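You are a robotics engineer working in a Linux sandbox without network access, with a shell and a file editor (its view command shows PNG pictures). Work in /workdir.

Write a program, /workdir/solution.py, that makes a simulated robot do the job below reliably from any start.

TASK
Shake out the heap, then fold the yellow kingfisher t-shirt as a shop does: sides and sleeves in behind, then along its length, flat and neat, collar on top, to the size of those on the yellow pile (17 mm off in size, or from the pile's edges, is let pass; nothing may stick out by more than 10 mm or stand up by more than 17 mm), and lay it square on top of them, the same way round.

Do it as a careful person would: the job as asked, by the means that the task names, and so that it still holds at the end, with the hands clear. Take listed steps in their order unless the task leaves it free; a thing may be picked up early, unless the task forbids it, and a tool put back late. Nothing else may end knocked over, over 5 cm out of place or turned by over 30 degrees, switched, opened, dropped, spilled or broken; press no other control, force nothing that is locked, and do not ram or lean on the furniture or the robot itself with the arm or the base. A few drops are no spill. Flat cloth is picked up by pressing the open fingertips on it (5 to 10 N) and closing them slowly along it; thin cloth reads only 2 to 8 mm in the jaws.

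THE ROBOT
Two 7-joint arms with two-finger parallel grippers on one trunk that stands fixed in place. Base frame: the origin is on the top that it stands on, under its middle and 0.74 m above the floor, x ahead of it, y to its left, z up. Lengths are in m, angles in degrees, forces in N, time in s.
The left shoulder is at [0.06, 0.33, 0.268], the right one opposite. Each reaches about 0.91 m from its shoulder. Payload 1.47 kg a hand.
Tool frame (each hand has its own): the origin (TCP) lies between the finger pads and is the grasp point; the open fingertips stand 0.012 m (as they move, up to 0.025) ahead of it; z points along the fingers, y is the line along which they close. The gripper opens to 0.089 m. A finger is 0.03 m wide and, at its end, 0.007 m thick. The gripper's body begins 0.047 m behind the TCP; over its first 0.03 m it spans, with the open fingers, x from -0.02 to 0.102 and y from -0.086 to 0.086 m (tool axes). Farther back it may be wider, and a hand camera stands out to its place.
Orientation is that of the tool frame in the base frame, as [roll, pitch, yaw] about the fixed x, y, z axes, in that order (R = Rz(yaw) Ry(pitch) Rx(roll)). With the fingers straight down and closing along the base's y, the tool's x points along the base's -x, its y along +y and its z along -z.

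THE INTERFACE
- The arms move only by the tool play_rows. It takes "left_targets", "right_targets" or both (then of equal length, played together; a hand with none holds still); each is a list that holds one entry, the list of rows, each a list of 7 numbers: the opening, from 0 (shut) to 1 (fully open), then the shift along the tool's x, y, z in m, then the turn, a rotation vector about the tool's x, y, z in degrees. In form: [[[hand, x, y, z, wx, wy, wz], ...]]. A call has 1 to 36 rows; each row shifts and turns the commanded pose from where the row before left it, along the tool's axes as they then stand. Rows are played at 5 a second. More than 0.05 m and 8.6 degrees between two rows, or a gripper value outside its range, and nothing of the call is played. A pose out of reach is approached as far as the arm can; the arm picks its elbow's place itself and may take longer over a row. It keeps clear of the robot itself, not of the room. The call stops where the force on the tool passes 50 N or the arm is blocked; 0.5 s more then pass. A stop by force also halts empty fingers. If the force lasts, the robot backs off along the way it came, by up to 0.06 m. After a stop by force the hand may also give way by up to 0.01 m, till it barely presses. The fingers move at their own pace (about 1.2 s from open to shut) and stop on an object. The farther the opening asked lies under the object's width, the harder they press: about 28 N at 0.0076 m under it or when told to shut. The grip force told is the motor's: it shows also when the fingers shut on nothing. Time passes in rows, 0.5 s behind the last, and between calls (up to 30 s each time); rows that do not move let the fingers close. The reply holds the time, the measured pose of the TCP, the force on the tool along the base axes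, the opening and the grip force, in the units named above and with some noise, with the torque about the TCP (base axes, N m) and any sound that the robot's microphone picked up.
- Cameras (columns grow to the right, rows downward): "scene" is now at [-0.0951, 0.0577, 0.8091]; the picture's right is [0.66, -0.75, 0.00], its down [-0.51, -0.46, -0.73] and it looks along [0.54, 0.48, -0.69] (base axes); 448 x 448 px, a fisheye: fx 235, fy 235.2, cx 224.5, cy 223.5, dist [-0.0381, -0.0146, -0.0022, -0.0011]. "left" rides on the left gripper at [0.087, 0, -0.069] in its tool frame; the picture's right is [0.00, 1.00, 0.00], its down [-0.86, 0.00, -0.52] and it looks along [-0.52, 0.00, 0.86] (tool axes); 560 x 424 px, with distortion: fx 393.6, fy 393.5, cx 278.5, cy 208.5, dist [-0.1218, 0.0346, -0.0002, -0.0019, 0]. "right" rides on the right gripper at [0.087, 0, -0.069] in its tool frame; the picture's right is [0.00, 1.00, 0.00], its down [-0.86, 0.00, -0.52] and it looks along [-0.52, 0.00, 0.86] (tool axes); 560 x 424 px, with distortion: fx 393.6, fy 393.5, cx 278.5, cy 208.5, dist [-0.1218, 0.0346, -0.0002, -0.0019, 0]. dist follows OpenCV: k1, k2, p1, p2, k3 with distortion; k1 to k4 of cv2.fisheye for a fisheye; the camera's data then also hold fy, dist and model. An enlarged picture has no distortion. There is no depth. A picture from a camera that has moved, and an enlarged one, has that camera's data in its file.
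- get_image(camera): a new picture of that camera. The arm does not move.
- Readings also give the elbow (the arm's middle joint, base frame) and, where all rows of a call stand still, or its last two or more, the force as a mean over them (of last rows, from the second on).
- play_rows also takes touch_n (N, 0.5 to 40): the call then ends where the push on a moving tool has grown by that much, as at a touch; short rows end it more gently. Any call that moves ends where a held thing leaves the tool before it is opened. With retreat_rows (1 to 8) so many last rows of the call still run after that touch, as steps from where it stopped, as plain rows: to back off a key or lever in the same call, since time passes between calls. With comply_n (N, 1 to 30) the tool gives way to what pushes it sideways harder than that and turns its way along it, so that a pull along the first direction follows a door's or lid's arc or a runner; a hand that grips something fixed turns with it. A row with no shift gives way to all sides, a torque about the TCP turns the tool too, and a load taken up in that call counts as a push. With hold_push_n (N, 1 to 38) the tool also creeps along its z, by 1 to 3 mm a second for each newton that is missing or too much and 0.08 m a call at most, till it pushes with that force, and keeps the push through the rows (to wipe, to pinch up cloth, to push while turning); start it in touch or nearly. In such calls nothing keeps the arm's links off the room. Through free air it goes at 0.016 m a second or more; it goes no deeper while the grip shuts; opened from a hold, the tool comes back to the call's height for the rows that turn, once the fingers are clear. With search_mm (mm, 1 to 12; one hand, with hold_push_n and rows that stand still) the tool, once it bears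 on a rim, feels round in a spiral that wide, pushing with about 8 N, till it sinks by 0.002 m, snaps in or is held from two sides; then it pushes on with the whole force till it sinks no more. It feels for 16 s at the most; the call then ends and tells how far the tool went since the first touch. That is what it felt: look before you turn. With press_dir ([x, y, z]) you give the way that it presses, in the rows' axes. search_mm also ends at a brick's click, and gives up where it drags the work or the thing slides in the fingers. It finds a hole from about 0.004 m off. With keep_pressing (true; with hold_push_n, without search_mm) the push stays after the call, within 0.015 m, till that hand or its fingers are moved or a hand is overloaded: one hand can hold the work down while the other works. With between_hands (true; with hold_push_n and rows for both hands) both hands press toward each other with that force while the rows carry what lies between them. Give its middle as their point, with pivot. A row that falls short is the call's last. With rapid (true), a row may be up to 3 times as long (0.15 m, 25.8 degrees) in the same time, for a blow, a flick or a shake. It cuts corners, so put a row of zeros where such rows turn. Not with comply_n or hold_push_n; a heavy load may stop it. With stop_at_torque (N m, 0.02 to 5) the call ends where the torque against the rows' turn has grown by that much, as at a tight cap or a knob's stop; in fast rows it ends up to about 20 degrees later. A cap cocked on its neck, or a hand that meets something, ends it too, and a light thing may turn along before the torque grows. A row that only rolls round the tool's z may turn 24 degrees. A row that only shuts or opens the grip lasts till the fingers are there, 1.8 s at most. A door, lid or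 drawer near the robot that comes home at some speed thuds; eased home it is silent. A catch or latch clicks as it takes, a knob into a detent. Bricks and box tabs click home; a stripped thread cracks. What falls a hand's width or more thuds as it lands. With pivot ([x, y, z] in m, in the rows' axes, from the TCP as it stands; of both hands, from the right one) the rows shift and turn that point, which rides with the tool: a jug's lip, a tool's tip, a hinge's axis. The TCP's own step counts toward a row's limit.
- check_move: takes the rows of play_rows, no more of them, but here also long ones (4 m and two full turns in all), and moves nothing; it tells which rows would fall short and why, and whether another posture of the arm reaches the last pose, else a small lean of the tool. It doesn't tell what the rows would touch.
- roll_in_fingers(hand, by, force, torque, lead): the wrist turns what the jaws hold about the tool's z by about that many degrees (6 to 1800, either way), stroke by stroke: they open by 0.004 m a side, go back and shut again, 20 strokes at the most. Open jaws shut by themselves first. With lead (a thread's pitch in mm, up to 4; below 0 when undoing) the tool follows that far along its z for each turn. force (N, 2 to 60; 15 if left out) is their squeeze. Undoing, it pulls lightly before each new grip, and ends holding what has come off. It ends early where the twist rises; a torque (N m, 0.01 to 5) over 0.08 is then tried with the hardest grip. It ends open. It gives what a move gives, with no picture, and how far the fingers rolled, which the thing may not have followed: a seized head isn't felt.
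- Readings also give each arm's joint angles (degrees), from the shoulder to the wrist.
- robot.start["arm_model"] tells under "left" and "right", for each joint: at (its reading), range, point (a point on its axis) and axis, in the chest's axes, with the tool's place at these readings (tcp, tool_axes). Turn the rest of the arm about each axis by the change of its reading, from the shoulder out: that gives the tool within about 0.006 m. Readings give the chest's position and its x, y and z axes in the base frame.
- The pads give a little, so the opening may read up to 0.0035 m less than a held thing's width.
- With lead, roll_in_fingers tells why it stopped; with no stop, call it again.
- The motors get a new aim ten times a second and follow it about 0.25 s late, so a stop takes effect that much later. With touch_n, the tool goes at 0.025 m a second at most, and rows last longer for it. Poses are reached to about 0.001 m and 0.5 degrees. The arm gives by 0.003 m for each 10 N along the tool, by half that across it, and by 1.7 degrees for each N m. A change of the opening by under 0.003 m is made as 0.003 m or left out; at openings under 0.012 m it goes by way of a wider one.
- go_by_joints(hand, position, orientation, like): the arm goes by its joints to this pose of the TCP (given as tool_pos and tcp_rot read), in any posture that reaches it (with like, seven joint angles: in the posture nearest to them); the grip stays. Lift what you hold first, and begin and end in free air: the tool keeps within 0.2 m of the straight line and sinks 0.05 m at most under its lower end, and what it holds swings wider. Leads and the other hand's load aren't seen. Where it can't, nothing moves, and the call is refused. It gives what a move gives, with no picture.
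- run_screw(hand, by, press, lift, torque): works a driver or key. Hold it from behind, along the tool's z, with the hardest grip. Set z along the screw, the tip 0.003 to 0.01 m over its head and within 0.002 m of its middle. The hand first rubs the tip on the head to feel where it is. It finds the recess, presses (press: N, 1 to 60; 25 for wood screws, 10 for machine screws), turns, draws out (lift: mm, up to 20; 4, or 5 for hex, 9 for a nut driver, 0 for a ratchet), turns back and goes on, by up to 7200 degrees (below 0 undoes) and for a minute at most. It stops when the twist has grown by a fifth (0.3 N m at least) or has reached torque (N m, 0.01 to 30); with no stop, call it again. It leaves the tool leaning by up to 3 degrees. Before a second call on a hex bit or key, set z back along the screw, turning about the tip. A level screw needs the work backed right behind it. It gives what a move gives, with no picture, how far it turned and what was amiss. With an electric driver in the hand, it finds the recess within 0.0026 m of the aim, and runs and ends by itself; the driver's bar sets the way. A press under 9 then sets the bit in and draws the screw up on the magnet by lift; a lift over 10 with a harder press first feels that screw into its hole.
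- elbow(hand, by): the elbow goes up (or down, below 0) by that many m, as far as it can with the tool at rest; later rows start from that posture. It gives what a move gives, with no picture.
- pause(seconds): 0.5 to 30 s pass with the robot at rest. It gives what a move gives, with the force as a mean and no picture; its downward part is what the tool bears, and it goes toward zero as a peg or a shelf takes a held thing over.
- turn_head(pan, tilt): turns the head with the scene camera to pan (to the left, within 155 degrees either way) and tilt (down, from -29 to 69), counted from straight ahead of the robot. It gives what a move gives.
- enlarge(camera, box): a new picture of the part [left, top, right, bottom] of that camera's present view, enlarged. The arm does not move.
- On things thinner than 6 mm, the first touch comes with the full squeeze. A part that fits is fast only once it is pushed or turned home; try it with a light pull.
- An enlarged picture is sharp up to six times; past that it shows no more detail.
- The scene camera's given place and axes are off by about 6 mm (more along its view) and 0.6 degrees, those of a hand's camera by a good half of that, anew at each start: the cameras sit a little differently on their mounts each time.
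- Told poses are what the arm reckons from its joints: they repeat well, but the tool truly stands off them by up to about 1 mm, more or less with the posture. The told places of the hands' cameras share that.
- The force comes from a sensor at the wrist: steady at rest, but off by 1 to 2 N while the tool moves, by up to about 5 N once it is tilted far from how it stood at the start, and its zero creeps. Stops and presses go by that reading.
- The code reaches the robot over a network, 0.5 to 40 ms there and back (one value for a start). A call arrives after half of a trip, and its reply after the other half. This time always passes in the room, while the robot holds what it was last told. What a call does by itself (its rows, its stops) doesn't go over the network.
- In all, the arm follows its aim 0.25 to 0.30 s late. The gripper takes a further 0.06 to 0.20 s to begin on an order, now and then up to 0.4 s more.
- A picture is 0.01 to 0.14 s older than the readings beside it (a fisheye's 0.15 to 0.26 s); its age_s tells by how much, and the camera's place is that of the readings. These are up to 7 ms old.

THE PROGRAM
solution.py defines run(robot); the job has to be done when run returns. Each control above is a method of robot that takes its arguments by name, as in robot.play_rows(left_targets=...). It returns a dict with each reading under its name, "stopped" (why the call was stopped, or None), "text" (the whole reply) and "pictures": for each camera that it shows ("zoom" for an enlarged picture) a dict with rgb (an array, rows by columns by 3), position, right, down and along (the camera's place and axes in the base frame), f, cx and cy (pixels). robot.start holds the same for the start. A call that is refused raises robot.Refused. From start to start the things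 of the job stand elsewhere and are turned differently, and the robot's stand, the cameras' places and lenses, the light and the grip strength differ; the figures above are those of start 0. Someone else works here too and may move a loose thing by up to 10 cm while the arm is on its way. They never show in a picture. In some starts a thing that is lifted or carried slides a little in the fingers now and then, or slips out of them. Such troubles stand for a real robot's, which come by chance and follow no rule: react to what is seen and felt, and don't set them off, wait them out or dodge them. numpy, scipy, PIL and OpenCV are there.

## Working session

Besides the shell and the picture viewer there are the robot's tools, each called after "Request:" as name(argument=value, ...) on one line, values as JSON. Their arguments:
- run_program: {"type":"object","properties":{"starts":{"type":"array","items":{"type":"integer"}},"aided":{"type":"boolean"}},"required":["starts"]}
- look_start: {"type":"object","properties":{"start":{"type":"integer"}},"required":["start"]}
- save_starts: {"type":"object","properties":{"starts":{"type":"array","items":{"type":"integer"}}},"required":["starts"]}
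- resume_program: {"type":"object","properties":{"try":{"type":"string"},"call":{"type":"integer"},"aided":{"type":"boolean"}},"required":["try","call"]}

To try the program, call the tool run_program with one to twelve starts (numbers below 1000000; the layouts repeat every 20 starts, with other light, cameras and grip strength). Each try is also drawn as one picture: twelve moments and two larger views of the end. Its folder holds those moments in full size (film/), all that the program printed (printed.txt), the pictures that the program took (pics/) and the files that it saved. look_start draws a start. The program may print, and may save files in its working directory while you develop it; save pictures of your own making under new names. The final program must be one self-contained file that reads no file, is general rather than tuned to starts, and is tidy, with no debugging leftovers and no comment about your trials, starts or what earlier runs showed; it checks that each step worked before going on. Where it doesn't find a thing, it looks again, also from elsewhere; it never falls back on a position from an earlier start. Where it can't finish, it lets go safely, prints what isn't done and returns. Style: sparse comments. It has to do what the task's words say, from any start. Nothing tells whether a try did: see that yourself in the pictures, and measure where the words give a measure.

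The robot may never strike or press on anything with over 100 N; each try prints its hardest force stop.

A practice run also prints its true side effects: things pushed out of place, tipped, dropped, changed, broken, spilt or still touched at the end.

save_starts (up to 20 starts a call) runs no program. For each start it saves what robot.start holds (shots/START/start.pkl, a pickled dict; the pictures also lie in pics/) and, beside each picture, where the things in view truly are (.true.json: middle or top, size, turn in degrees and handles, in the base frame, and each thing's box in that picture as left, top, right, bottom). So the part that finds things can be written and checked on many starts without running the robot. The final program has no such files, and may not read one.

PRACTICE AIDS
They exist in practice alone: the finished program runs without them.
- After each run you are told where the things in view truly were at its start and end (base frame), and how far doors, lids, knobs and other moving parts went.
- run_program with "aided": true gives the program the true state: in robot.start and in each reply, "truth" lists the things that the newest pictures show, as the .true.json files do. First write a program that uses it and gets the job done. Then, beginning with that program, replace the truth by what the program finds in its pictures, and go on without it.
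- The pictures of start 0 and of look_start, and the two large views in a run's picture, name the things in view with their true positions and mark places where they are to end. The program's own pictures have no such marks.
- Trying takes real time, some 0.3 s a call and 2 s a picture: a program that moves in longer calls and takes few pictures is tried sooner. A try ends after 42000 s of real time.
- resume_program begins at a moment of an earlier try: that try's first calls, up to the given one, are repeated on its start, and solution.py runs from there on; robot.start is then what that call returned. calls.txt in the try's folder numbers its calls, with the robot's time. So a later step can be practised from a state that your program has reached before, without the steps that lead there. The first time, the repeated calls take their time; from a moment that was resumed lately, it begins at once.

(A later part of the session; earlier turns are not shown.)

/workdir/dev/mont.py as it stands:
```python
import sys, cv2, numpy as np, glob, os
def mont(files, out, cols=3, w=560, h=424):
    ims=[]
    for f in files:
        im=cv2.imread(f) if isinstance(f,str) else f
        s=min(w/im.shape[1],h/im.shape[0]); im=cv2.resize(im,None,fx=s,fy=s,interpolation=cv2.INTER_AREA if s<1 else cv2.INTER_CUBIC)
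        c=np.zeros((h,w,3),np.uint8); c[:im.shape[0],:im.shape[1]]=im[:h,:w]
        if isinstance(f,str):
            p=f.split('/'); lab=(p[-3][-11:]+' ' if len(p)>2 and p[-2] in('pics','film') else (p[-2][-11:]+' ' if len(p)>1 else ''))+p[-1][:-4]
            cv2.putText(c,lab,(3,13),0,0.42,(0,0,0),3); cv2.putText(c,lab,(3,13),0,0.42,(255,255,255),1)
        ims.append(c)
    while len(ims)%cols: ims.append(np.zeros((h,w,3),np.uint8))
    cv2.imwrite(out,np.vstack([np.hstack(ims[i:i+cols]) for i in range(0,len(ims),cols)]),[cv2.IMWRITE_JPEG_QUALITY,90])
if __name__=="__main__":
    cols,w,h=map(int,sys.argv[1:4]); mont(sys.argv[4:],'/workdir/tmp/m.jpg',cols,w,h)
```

View /workdir/tmp/m.jpg

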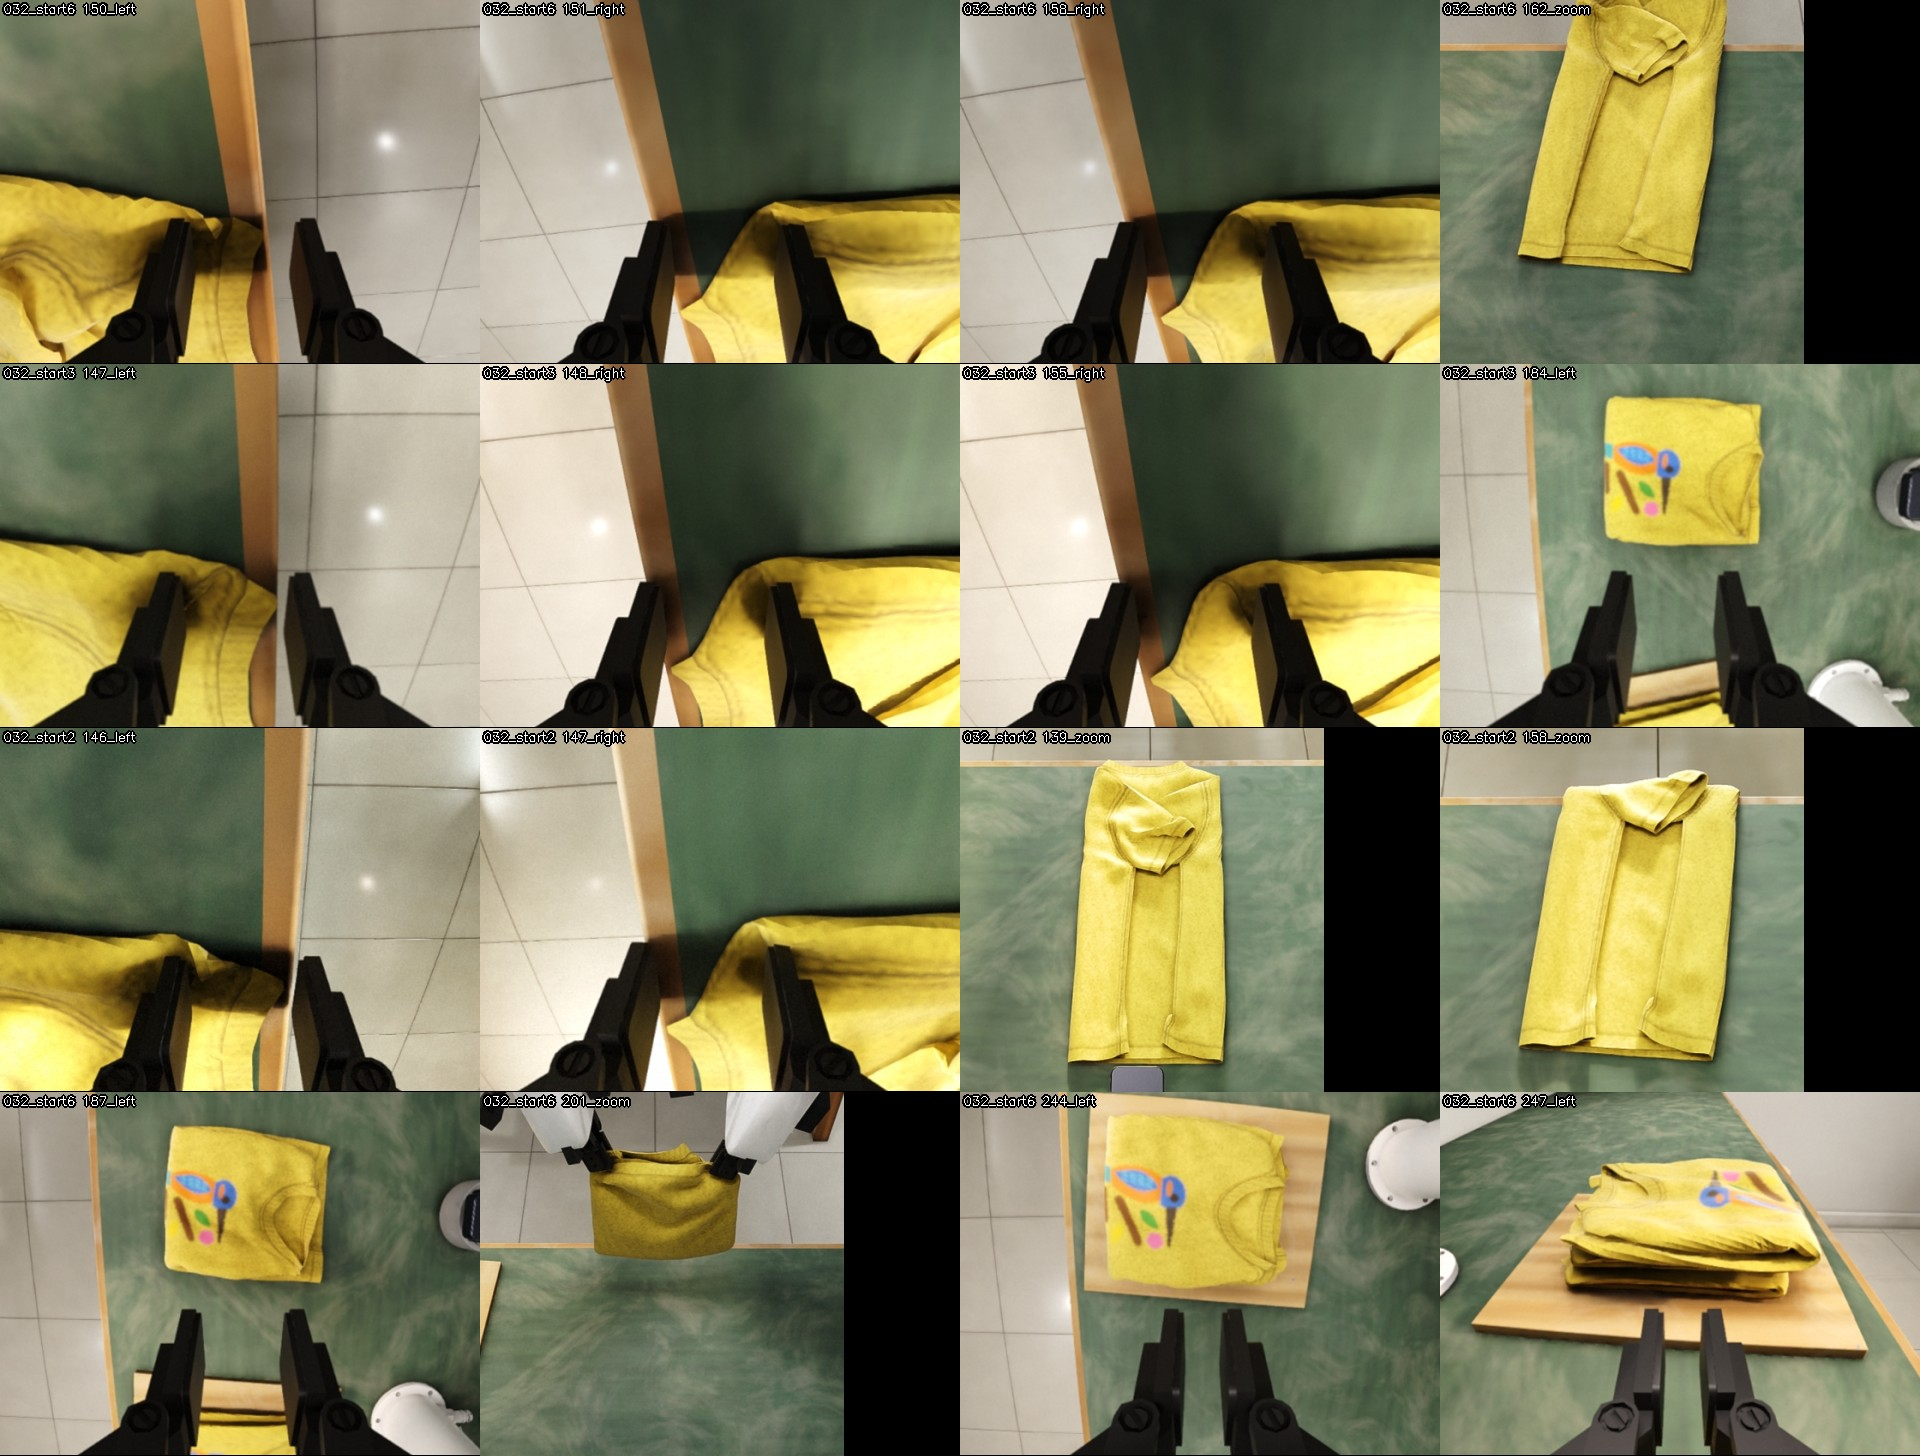

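```bash
cd /workdir && c=runs/032_start2/pics; python3 dev/mont.py 6 320 320 $(for n in 171 179 190 198 217 225 244 251 270 277 296 303 320 328 347 355 379 386 402 410 425 433 449 458; do echo $c/${n}_zoom.png; done); for s in 6 3 2; do grep -E "^STATE before|^    T|^hem now" runs/032_start$s/log.txt | grep -B1 -E "^STATE before (right|left|up|stack)|^hem now" | grep -vE "^--|STATE" | cut -c1-170 | head -6; echo; done
```

```text
    T [[0.112, -0.173, 0.01], [0.12, 0.14, 0.006], [0.459, 0.206, 0.006], [0.42, -0.251, 0.008]] neck [0.538, -0.028, 0.002] open 0.97 top 0.018
    T [[0.132, -0.013, 0.012], [0.119, 0.139, 0.007], [0.459, 0.206, 0.005], [0.435, -0.014, 0.01]] neck [0.537, -0.03, 0.002] open 0.76 top 0.023
    T [[0.132, -0.014, 0.012], [0.111, 0.045, 0.016], [0.414, -0.077, 0.02], [0.438, -0.016, 0.009]] neck [0.538, -0.032, 0.002] open 0.54 top 0.025
    T [[0.27, -0.009, 0.012], [0.252, 0.05, 0.016], [0.548, -0.089, 0.02], [0.577, -0.029, 0.009]] neck [0.661, -0.045, 0.037] open 0.53 top 0.048
hem now [0.24818639 0.00641563] -10.324360961574396 0.0042583728996475195
    T [[0.246, -0.008, 0.01], [0.226, 0.056, 0.012], [0.384, -0.037, 0.011], [0.34, 0.015, 0.016]] neck [0.24, 0.026, 0.016] open 0.29 top 0.041

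    T [[0.118, -0.166, 0.013], [0.113, 0.147, 0.006], [0.452, 0.221, 0.006], [0.415, -0.229, 0.004]] neck [0.535, -0.007, 0.002] open 0.96 top 0.021
    T [[0.12, -0.03, 0.02], [0.113, 0.147, 0.006], [0.451, 0.222, 0.006], [0.434, 0.013, 0.006]] neck [0.535, -0.006, 0.002] open 0.77 top 0.029
    T [[0.121, -0.028, 0.02], [0.108, 0.039, 0.016], [0.394, -0.059, 0.02], [0.436, 0.011, 0.006]] neck [0.537, -0.009, 0.002] open 0.55 top 0.029
    T [[0.266, -0.046, 0.021], [0.252, 0.021, 0.016], [0.541, -0.07, 0.02], [0.583, 0.002, 0.006]] neck [0.659, -0.013, 0.043] open 0.52 top 0.052
hem now [ 0.24974618 -0.01557593] -2.681233376822644 -0.001343804718557534
    T [[0.24, -0.05, 0.007], [0.226, 0.024, 0.014], [0.373, -0.058, 0.005], [0.331, 0.014, 0.016]] neck [0.244, 0.002, 0.022] open 0.28 top 0.039

    T [[0.114, -0.169, 0.013], [0.108, 0.145, 0.012], [0.445, 0.226, 0.003], [0.42, -0.235, 0.004]] neck [0.53, -0.009, 0.002] open 0.97 top 0.018
    T [[0.119, -0.032, 0.015], [0.108, 0.145, 0.012], [0.445, 0.228, 0.003], [0.428, 0.004, 0.015]] neck [0.533, -0.006, 0.002] open 0.78 top 0.02
    T [[0.121, -0.031, 0.015], [0.109, 0.021, 0.018], [0.424, -0.067, 0.028], [0.431, 0.003, 0.011]] neck [0.534, -0.007, 0.002] open 0.54 top 0.029
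```

View /workdir/tmp/m.jpg

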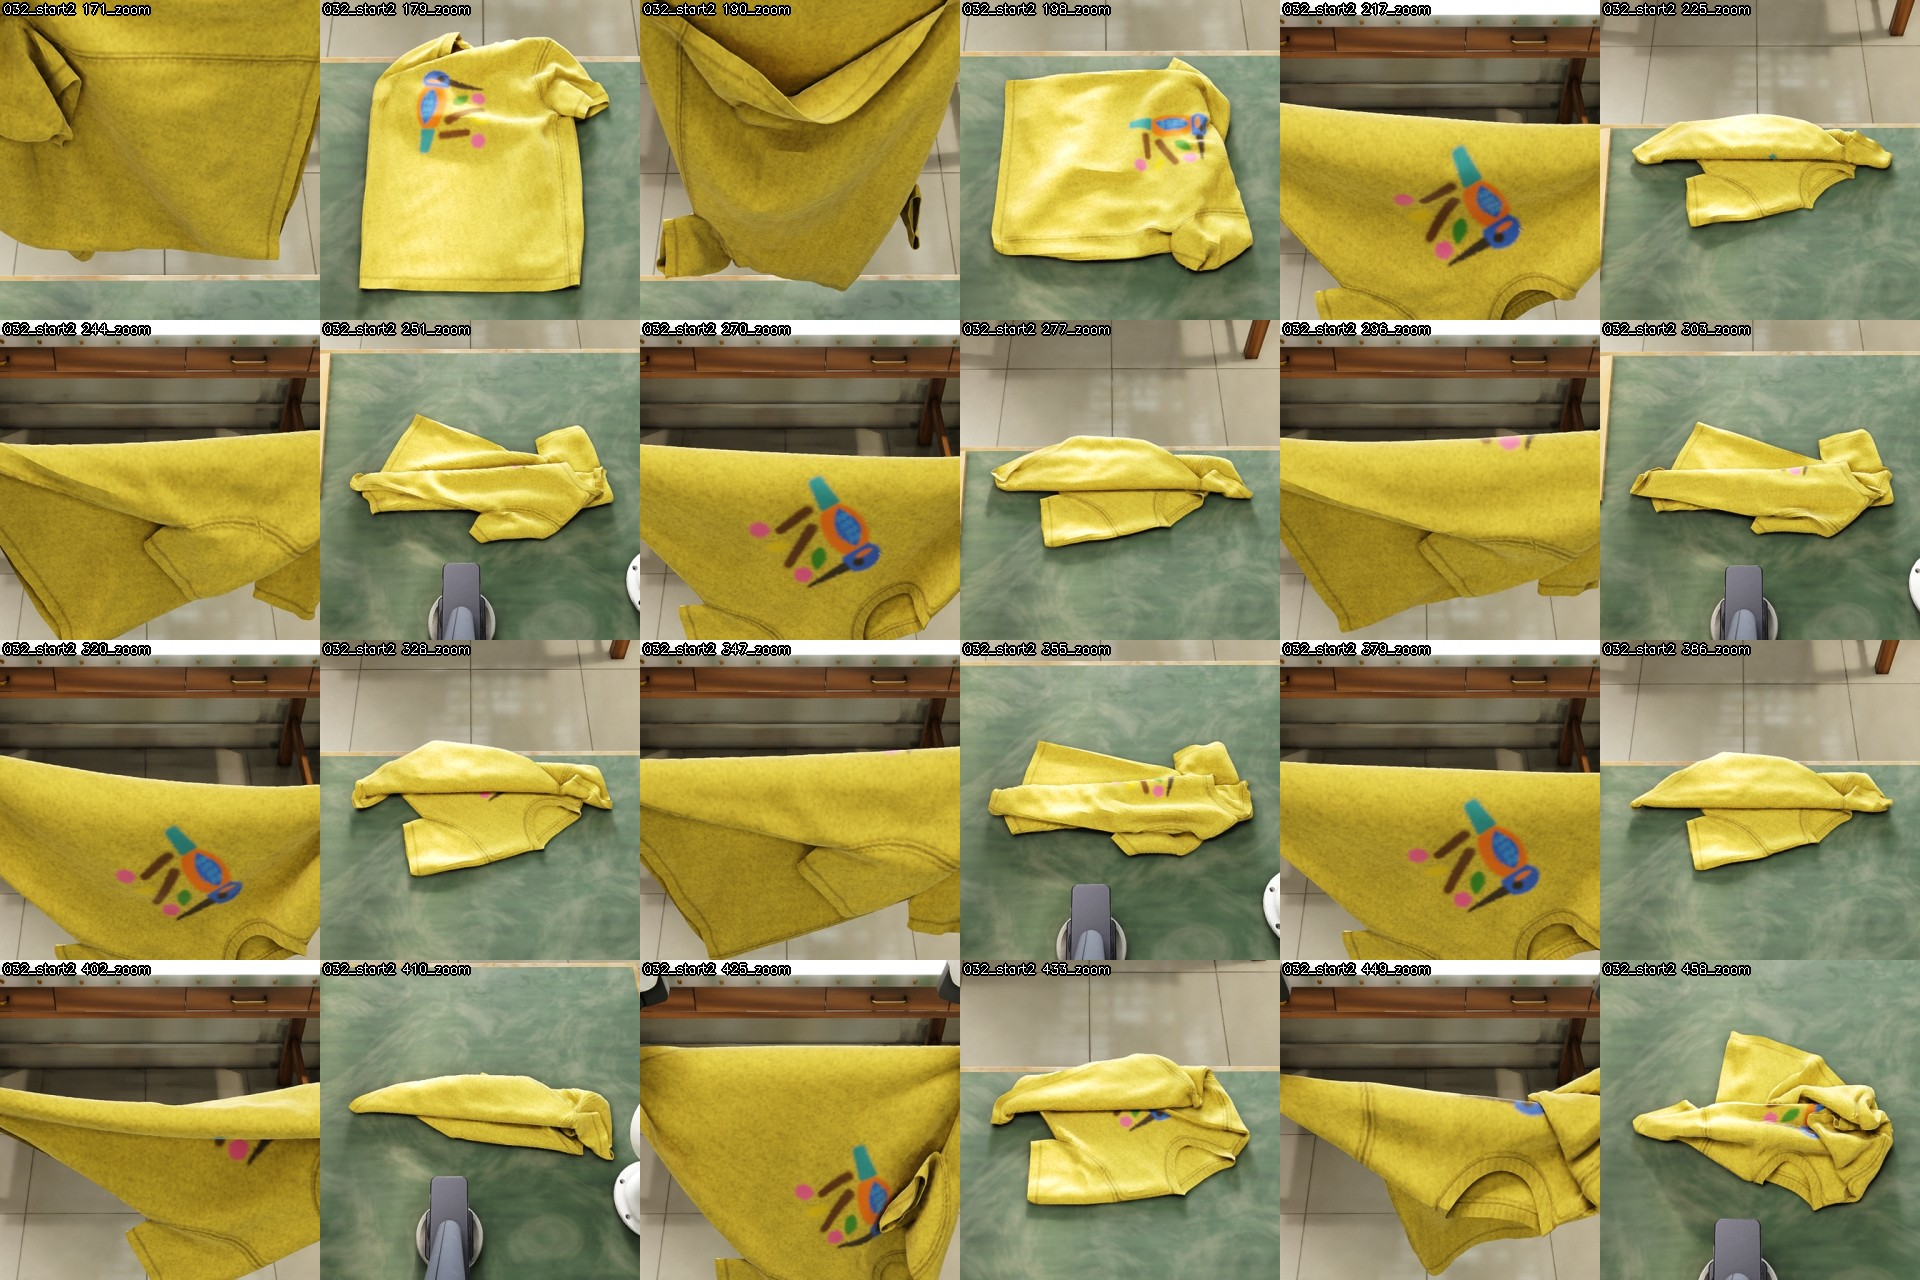

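```bash
cd /workdir && ls && wc -l dev/*.py
```

```text
__pycache__
dev
pics
runs
shots
solution.py
start0
tmp
    68 dev/arm.py
   289 dev/base.py
   134 dev/cloth.py
    27 dev/dbg.py
    17 dev/e1.py
    10 dev/e10.py
    15 dev/e11.py
    11 dev/e12.py
    12 dev/e13.py
     7 dev/e14.py
    37 dev/e15.py
    27 dev/e16.py
    81 dev/e17.py
    90 dev/e18.py
    20 dev/e19.py
    47 dev/e2.py
    23 dev/e3.py
    14 dev/e4.py
    66 dev/e5.py
    38 dev/e6.py
    23 dev/e7.py
    27 dev/e8.py
    20 dev/e9.py
    11 dev/edit.py
    25 dev/fake.py
   512 dev/job.py
    22 dev/kin.py
    45 dev/main.py
    37 dev/mock.py
    15 dev/mont.py
    12 dev/ops.py
   268 dev/see.py
    24 dev/stage.py
    22 dev/tools.py
  2096 total
```

```bash
cd /workdir && cat dev/base.py dev/arm.py
```

```text
import collections
import contextlib
import copy
import itertools
import math
import numpy as np
import cv2
from scipy import ndimage
from scipy.optimize import least_squares
from scipy.spatial import cKDTree
from scipy.spatial.transform import Rotation as Rot

HANDS = ("left", "right")
SIDE = {"left": 1, "right": -1}
SHOULDER = {"left": np.array([0.06, 0.33]), "right": np.array([0.06, -0.33])}
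WALL_X = -0.115
TIP = 0.025
FULL = 0.0887
EYE = np.array([0.087, 0, -0.069])
EYE_AXES = np.array([[0, 1, 0], [-0.856, 0, -0.517], [-0.517, 0, 0.856]])
DOWN = np.diag([-1.0, 1.0, -1.0])
HEM_HALF = 0.158
OTHER = {"left": "right", "right": "left"}
JAW = 0.03
MIDDLE_Y = -0.012
CUFF_SLACK, HEM_SLACK = 0.008, -0.002
SKEW = 18
RETRIES = 6
BOARD_RIM = 0.052
LOOKOUTS = [(0.35, 0.41), (0.35, 0.65), (0.38, -0.2), (0.36, 0.1)]
OUTWARD = [(0.26, 0.47, -20), (0.25, 0.38, -20), (0.38, 0.26, -10), (0.53, 0.19, 0), (0.49, 0.12, 0), (0.45, 0.04, 0)]
INWARD = [(0.58, 0.42, 10), (0.58, 0.3, 10), (0.4, 0.2, -10), (0.23, 0.2, -28), (0.25, 0.04, -25)]
ASIDE = [(-0.13, 0.46, 40), (-0.12, 0.33, 28), (-0.05, 0.2, 15), (0.05, 0.09, 5), (0.13, 0.042, 0)]
UP, YAW, GRIP = np.eye(7)[[2, 3, 6]]


class Upset(Exception):
    """A step did not go as it should have."""


class Hitch(Upset):
    """An upset that may have left the shirt as it was."""


class Stopped(Hitch):
    """A move ended early."""


def rz(deg):
    return Rot.from_euler("z", deg, degrees=True).as_matrix()


def about(axis, deg):
    axis = np.asarray(axis, float)
    return Rot.from_rotvec(axis / np.linalg.norm(axis) * math.radians(deg)).as_matrix()


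def frame(yaw, lean_x=0.0, lean_y=0.0):
    """Tool axes: fingers down and turned by yaw, then swung toward +x and +y by the leans."""
    return Rot.from_rotvec([lean_y, -lean_x, 0], degrees=True).as_matrix() @ rz(yaw) @ DOWN


def unit(deg):
    return np.array([math.cos(math.radians(deg)), math.sin(math.radians(deg))])


def heading(v):
    return math.degrees(math.atan2(v[1], v[0]))


def lean_of(r):
    z = r[:, 2]
    return z[:2] / max(np.hypot(z[0], z[1]), 1e-9) * math.degrees(math.acos(np.clip(-z[2], -1, 1)))


def yaw_of(r, lean):
    return heading(-((frame(0, *lean) @ DOWN).T @ r[:, 0]))


def nearest(angle, to, period=360.0):
    return angle + period * round((to - angle) / period)


class Cam:
    def __init__(self, pic, name, opening=0.0):
        self.name = name
        self.rgb = np.asarray(pic["rgb"])
        self.pos = np.array(pic["position"], float)
        u, _, vt = np.linalg.svd(np.array([pic["right"], pic["down"], pic["along"]], float))
        self.R = u @ vt
        self.f = np.array([pic["f"], pic.get("fy", pic["f"])], float)
        self.c = np.array([pic["cx"], pic["cy"]], float)
        self.model = pic.get("model")
        self.dist = np.array(pic.get("dist", [0] * 5), float)
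        self.clear = np.ones(self.rgb.shape[:2], np.uint8)
        if name != "scene":
            self.hide_fingers(opening)

    def hide_fingers(self, opening):
        tip = TIP - 0.013 * (opening / FULL) ** 3 + 0.003
        for s in (1, -1):
            box = [[x, s * (opening / 2 + y), z] for x in (-0.03, 0.017)
                   for y, z in ((-0.003, tip), (0.011, tip), (-0.003, -0.035), (0.035, -0.02), (0.045, -0.035))]
            px = self.project(self.pos + (np.array(box) - EYE) @ EYE_AXES.T @ self.R)
            cv2.fillConvexPoly(self.clear, cv2.convexHull(px.round().astype(np.int32)), 0)

    def corrected(self, fix):
        """fix: shift (m) and turn (rad) of the mount, in camera axes for a hand and base axes for the head."""
        axes = np.eye(3) if self.name == "scene" else self.R.T
        cam = copy.copy(self)
        cam.pos = self.pos + axes @ fix[:3]
        cam.R = self.R @ Rot.from_rotvec(axes @ fix[3:]).as_matrix().T
        return cam

    def project(self, pts):
        q = (np.asarray(pts, float) - self.pos) @ self.R.T
        k = self.dist
        z = np.maximum(q[..., 2], 1e-6)
        x, y = q[..., 0] / z, q[..., 1] / z
        r2 = x * x + y * y
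        if self.model == "fisheye":
            r = np.sqrt(r2) + 1e-12
            t = np.arctan(r)
            s = t * (1 + k[0] * t**2 + k[1] * t**4 + k[2] * t**6 + k[3] * t**8) / r
            u, v = x * s, y * s
        else:
            r2 = np.minimum(r2, 2.0)
            s = 1 + k[0] * r2 + k[1] * r2**2 + k[4] * r2**3
            u = x * s + 2 * k[2] * x * y + k[3] * (r2 + 2 * x * x)
            v = y * s + k[2] * (r2 + 2 * y * y) + 2 * k[3] * x * y
        return np.stack([u, v], -1) * self.f + self.c

    def rays(self, px):
        px = np.asarray(px, float).reshape(-1, 1, 2)
        K = np.array([[self.f[0], 0, self.c[0]], [0, self.f[1], self.c[1]], [0, 0, 1]])
        if self.model == "fisheye":
            n = cv2.fisheye.undistortPoints(px, K, self.dist[:4])
        else:
            n = cv2.undistortPointsIter(px, K, self.dist, None, None, (3, 20, 1e-9))
        d = np.c_[n.reshape(-1, 2), np.ones(len(px))] @ self.R
        return d / np.linalg.norm(d, axis=1, keepdims=True)

    def on_plane(self, px, z=0.0):
        d = self.rays(px)
        return self.pos + d * ((z - self.pos[2]) / d[:, 2])[:, None]


class Bot:
    """A hand's pose is [x, y, z, yaw, lean_x, lean_y, grip]; its yaw runs on without wrapping."""

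    def __init__(self, robot):
        self.robot = robot
        self.last = dict(robot.start)
        chest = np.array(self.last["chest position"], float)
        self.arms = {h: Arm(h, self.last.get("arm_model", MODEL)[h], chest) for h in HANDS}
        self.grip, self.aim, self.head = {}, {}, None
        self.fix = {name: np.zeros(6) for name in ("scene", *HANDS)}
        for h in HANDS:
            g = self.opening(h) / FULL
            self.grip[h] = min(g, 1.0) if g > 0.2 else 0.0

    def pos(self, h):
        return np.array(self.last[h + "_tool_pos"], float)

    def rot(self, h):
        return Rot.from_euler("xyz", self.last[h + "_tcp_rot"], degrees=True).as_matrix()

    def force(self, h):
        return np.array(self.last[h + "_ft_force"], float)

    def opening(self, h):
        return float(self.last[h + "_opening"])

    def pose(self, h):
        """Where the hand is; while it is pushed off its aim, that aim."""
        aim = self.aim.get(h)
        if aim is not None and np.linalg.norm(self.force(h)) > 2 and np.linalg.norm(aim[:3] - self.pos(h)) < 0.01:
            return aim.copy()
        p, r = self.pos(h), self.rot(h)
        lean = lean_of(r)
        mid = heading(p[:2] - SHOULDER[h]) + 180 + SIDE[h] * self.last[h + "_joint angles"][6]
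        return np.array([*p, nearest(yaw_of(r, lean), mid), *lean, self.grip[h]])

    def take(self, reply):
        self.last.update(reply)
        return reply

    def play(self, paths, **opts):
        """paths: hand -> poses, one a row."""
        n = max(map(len, paths.values()))
        paths = {h: [self.pose(h), *p] + [p[-1]] * (n - len(p)) for h, p in paths.items()}
        for h, path in paths.items():
            elbow = self.arms[h].follow(np.array([self.last[h + "_joint angles"]]), path, [0])[1][0, :, 3, 0]
            if elbow.min() < min(WALL_X - 0.01, elbow[0] - 0.003):
                log("ELBOW", h, elbow.round(3))
                raise Upset("the elbow would come too near the wall")
        for i in range(0, n, 36):
            args = {}
            for h, path in paths.items():
                rows = []
                for a, b in zip(path[i:i + 36], path[i + 1:i + 37]):
                    r = frame(*a[3:6])
                    turn = Rot.from_matrix(r.T @ frame(*b[3:6])).as_rotvec(degrees=True)
                    rows.append([float(v) for v in (np.clip(b[6], 0, 1), *r.T @ (b[:3] - a[:3]), *turn)])
                args[h + "_targets"] = [rows]
                self.grip[h], self.aim[h] = rows[-1][0], np.array(b)
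            reply = self.take(self.robot.play_rows(**args, **opts))
            if reply["stopped"]:
                self.aim = {}
                log("STOPPED", reply["text"])
                raise Stopped(f"a move was stopped ({reply['stopped']})")

    def route(self, goals, step=0.048, turn=8.2, start=None):
        """Rows through the goals (hand -> pose or list of poses; nan keeps a value), the hands in step."""
        goals = {h: np.atleast_2d(np.array(g, float)) for h, g in goals.items()}
        now = start or {h: self.pose(h) for h in goals}
        paths = {h: [] for h in goals}
        for k in range(max(map(len, goals.values()))):
            nxt, n = {}, 1
            for h, g in goals.items():
                g = g[min(k, len(g) - 1)]
                nxt[h] = np.where(np.isnan(g), now[h], g)
                d = nxt[h] - now[h]
                swing = math.hypot(abs(d[3]) + 0.3 * np.hypot(d[4], d[5]) * (abs(d[3]) > 5), np.hypot(d[4], d[5]))
                n = max(n, math.ceil(np.linalg.norm(d[:3]) / step), math.ceil(swing / turn))
            for h in goals:
                paths[h] += [now[h] + (nxt[h] - now[h]) * t / n for t in range(1, n + 1)]
            now = nxt
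        return paths

    def go(self, goals, step=0.048, turn=8.2, wait=0, **opts):
        paths = self.route(goals, step, turn)
        self.play({h: p + [p[-1]] * wait for h, p in paths.items()}, **opts)

    def jump(self, h, pose, q):
        angles = Rot.from_matrix(frame(*pose[3:6])).as_euler("xyz", degrees=True)
        return self.take(self.robot.go_by_joints(hand=h, position=pose[:3].tolist(), orientation=angles.tolist(),
                                                 like=np.asarray(q, float).tolist()))

    def plan(self, goals, flips=(0, 180)):
        goals = {h: np.array(g, float) for h, g in goals.items()}
        rows = self.route(goals, 0.04, 10, start={h: g[0] for h, g in goals.items()})
        rows = {h: [goals[h][0]] + r for h, r in rows.items()}
        return choose_postures(self.arms, rows, flips)

    def jumps(self, places):
        """places: hand -> pose and posture. Each arm goes by its joints as soon as the other is out of its way."""
        todo = list(places) * 2
        while todo:
            h = todo.pop(0)
            try:
                self.jump(h, *places[h])
                todo = [k for k in todo if k != h]
            except self.robot.Refused as why:
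                log("REFUSED", h, why)
                if h not in todo:
                    self.go({h: places[h][0]})

    def stage(self, goals, flips=(0, 180)):
        """Goes to the first of the goals in postures that suit them all; gives the turn to add to their yaws."""
        choice, room = self.plan(goals, flips)
        log("stage room %.3f" % room, {h: (q.round().tolist(), t) for h, (q, t) in choice.items()})
        if room < -0.02:
            raise Upset("the shirt lies out of the arms' reach")
        self.jumps({h: (goals[h][0] + YAW * turn, q) for h, (q, turn) in choice.items()})
        return {h: 180 * round((self.pose(h)[3] - goals[h][0][3]) / 180) for h in goals}

    def park(self, hands=HANDS):
        rest = {h: P([0.40, 0.47 * SIDE[h]], 0.3, 180, (0, 0)) for h in hands}
        away = [h for h in hands if np.linalg.norm(self.pos(h) - rest[h][:3]) > 0.02]
        away.sort(key=lambda h: -SIDE[h] * self.pos(h)[1])
        self.jumps({h: (rest[h], [-22, -20, 0, 125, 0, 75, -22]) for h in away})

    def look(self, name):
        pic = self.robot.get_image(camera=name)["pictures"][name]
        return Cam(pic, name, self.opening(name) if name in HANDS else 0).corrected(self.fix[name])

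    def zoom(self, points):
        """The head camera's enlarged picture of these places."""
        px = self.head.corrected(self.fix["scene"]).project(points)
        full = min(self.head.rgb.shape[:2])
        size = np.clip(np.ptp(px, axis=0).max() + 16, full / 5, full)
        corner = np.clip((px.min(0) + px.max(0) - size) / 2, 0, full - size)
        box = [int(c) for c in (*corner, *corner + size)]
        return Cam(self.robot.enlarge(camera="scene", box=box)["pictures"]["zoom"], "scene").corrected(self.fix["scene"])


def P(xy=(np.nan, np.nan), z=np.nan, yaw=np.nan, lean=(np.nan, np.nan), grip=np.nan):
    return np.array([xy[0], xy[1], z, yaw, lean[0], lean[1], grip], float)


class Arm:
    """Kinematics of one arm, for many postures at once."""

    RADII = np.array([.07, .07, .06, .06, .06, .055, .05, .05, .05, .05, .05, .05, .05, .045, .03, .025])

    def __init__(self, hand, model, chest):
        self.hand = hand
        self.at = np.array(model["at"], float)
        self.range = np.array(model["range"], float)
        self.point = np.array(model["point"], float) + chest
        self.axis = np.array(model["axis"], float)
        self.axis /= np.linalg.norm(self.axis, axis=1, keepdims=True)
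        self.tcp = np.array(model["tcp"], float) + chest
        self.tool = np.array(model["tool_axes"], float).T

    def forward(self, q):
        n = len(q)
        turns = Rot.from_rotvec((np.radians(q - self.at)[..., None] * self.axis).reshape(-1, 3))
        turns = turns.as_matrix().reshape(n, 7, 3, 3)
        r, t = np.tile(np.eye(3), (n, 1, 1)), np.zeros((n, 3))
        points, axes = [], []
        for i in range(7):
            points.append(r @ self.point[i] + t)
            axes.append(r @ self.axis[i])
            r = r @ turns[:, i]
            t = points[-1] - r @ self.point[i]
        return r @ self.tcp + t, r @ self.tool, np.stack(points, 1), np.stack(axes, 1)

    def toward(self, q, pos, rot, steps, free=1.0):
        for _ in range(steps):
            p, r, points, axes = self.forward(q)
            err = np.c_[pos - p, Rot.from_matrix(rot @ r.transpose(0, 2, 1)).as_rotvec()]
            jt = np.concatenate([np.cross(axes, p[:, None] - points), axes], 2) * np.reshape(free, (-1, 1))
            dq = (jt @ np.linalg.solve(jt.transpose(0, 2, 1) @ jt + 1e-5 * np.eye(6), err[..., None]))[..., 0]
            q = q + np.degrees(dq / np.maximum(1, np.abs(dq).max(1, keepdims=True) / 0.3))
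        return q, np.linalg.norm(err[:, :3], axis=1) + 0.2 * np.linalg.norm(err[:, 3:], axis=1)

    def postures(self, pose, yaws, twists):
        s, az = SIDE[self.hand], heading(pose[:2] - SHOULDER[self.hand])
        q = np.array([[-s * az - t, -10, t, 125, 0, 60, s * (y - az - 180)] for y, t in zip(yaws, twists)])
        rot = np.array([frame(y, *pose[4:6]) for y in yaws])
        return self.toward(q, pose[:3], rot, 25, [1, 1, 0, 1, 1, 1, 1])[0]

    def balls(self, q):
        p, r, j, _ = self.forward(q)
        z = r[:, :, 2]
        upper = [j[:, 1] + t * (j[:, 3] - j[:, 1]) for t in (0, .33, .66, 1)]
        fore = [j[:, 3] + t * (j[:, 5] - j[:, 3]) for t in (.25, .5, .75, 1)]
        hand = [p - d * z for d in (.27, .23, .19, .15, .11, .07, .02)]
        return np.stack(upper + fore + hand + [p + r @ [.087, 0, -.069]], 1)

    def follow(self, q, rows, flips):
        """Least room (m) that each posture has left along the rows, and where its links pass."""
        room, track = np.full(len(q), 1.0), []
        spin = np.array([rz(-f) for f in flips])
        for row in rows:
            q, miss = self.toward(q, row[:3], frame(*row[3:6]) @ spin, 3)
            c = self.balls(q)
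            joints = np.minimum(q - self.range[:, 0], self.range[:, 1] - q).min(1)
            base = np.linalg.norm(c[:, 8:, :2] - SHOULDER[self.hand], axis=2) - self.RADII[8:] - 0.07
            room = np.min([
                room, 0.1 - 10 * miss, 0.002 * (joints - 4), 0.003 * (q[:, 3] - 22), 0.003 * (np.abs(q[:, 5]) - 6),
                c[:, 3, 0] - WALL_X, c[:, 3, 2] - 0.3, c[:, -1, 2] - 0.02, base.min(1),
                (np.linalg.norm(c[:, 2:, :2], axis=2) - self.RADII[2:]).min(1) - 0.04], 0)
            track.append(c)
        return room, np.stack(track, 1)
```

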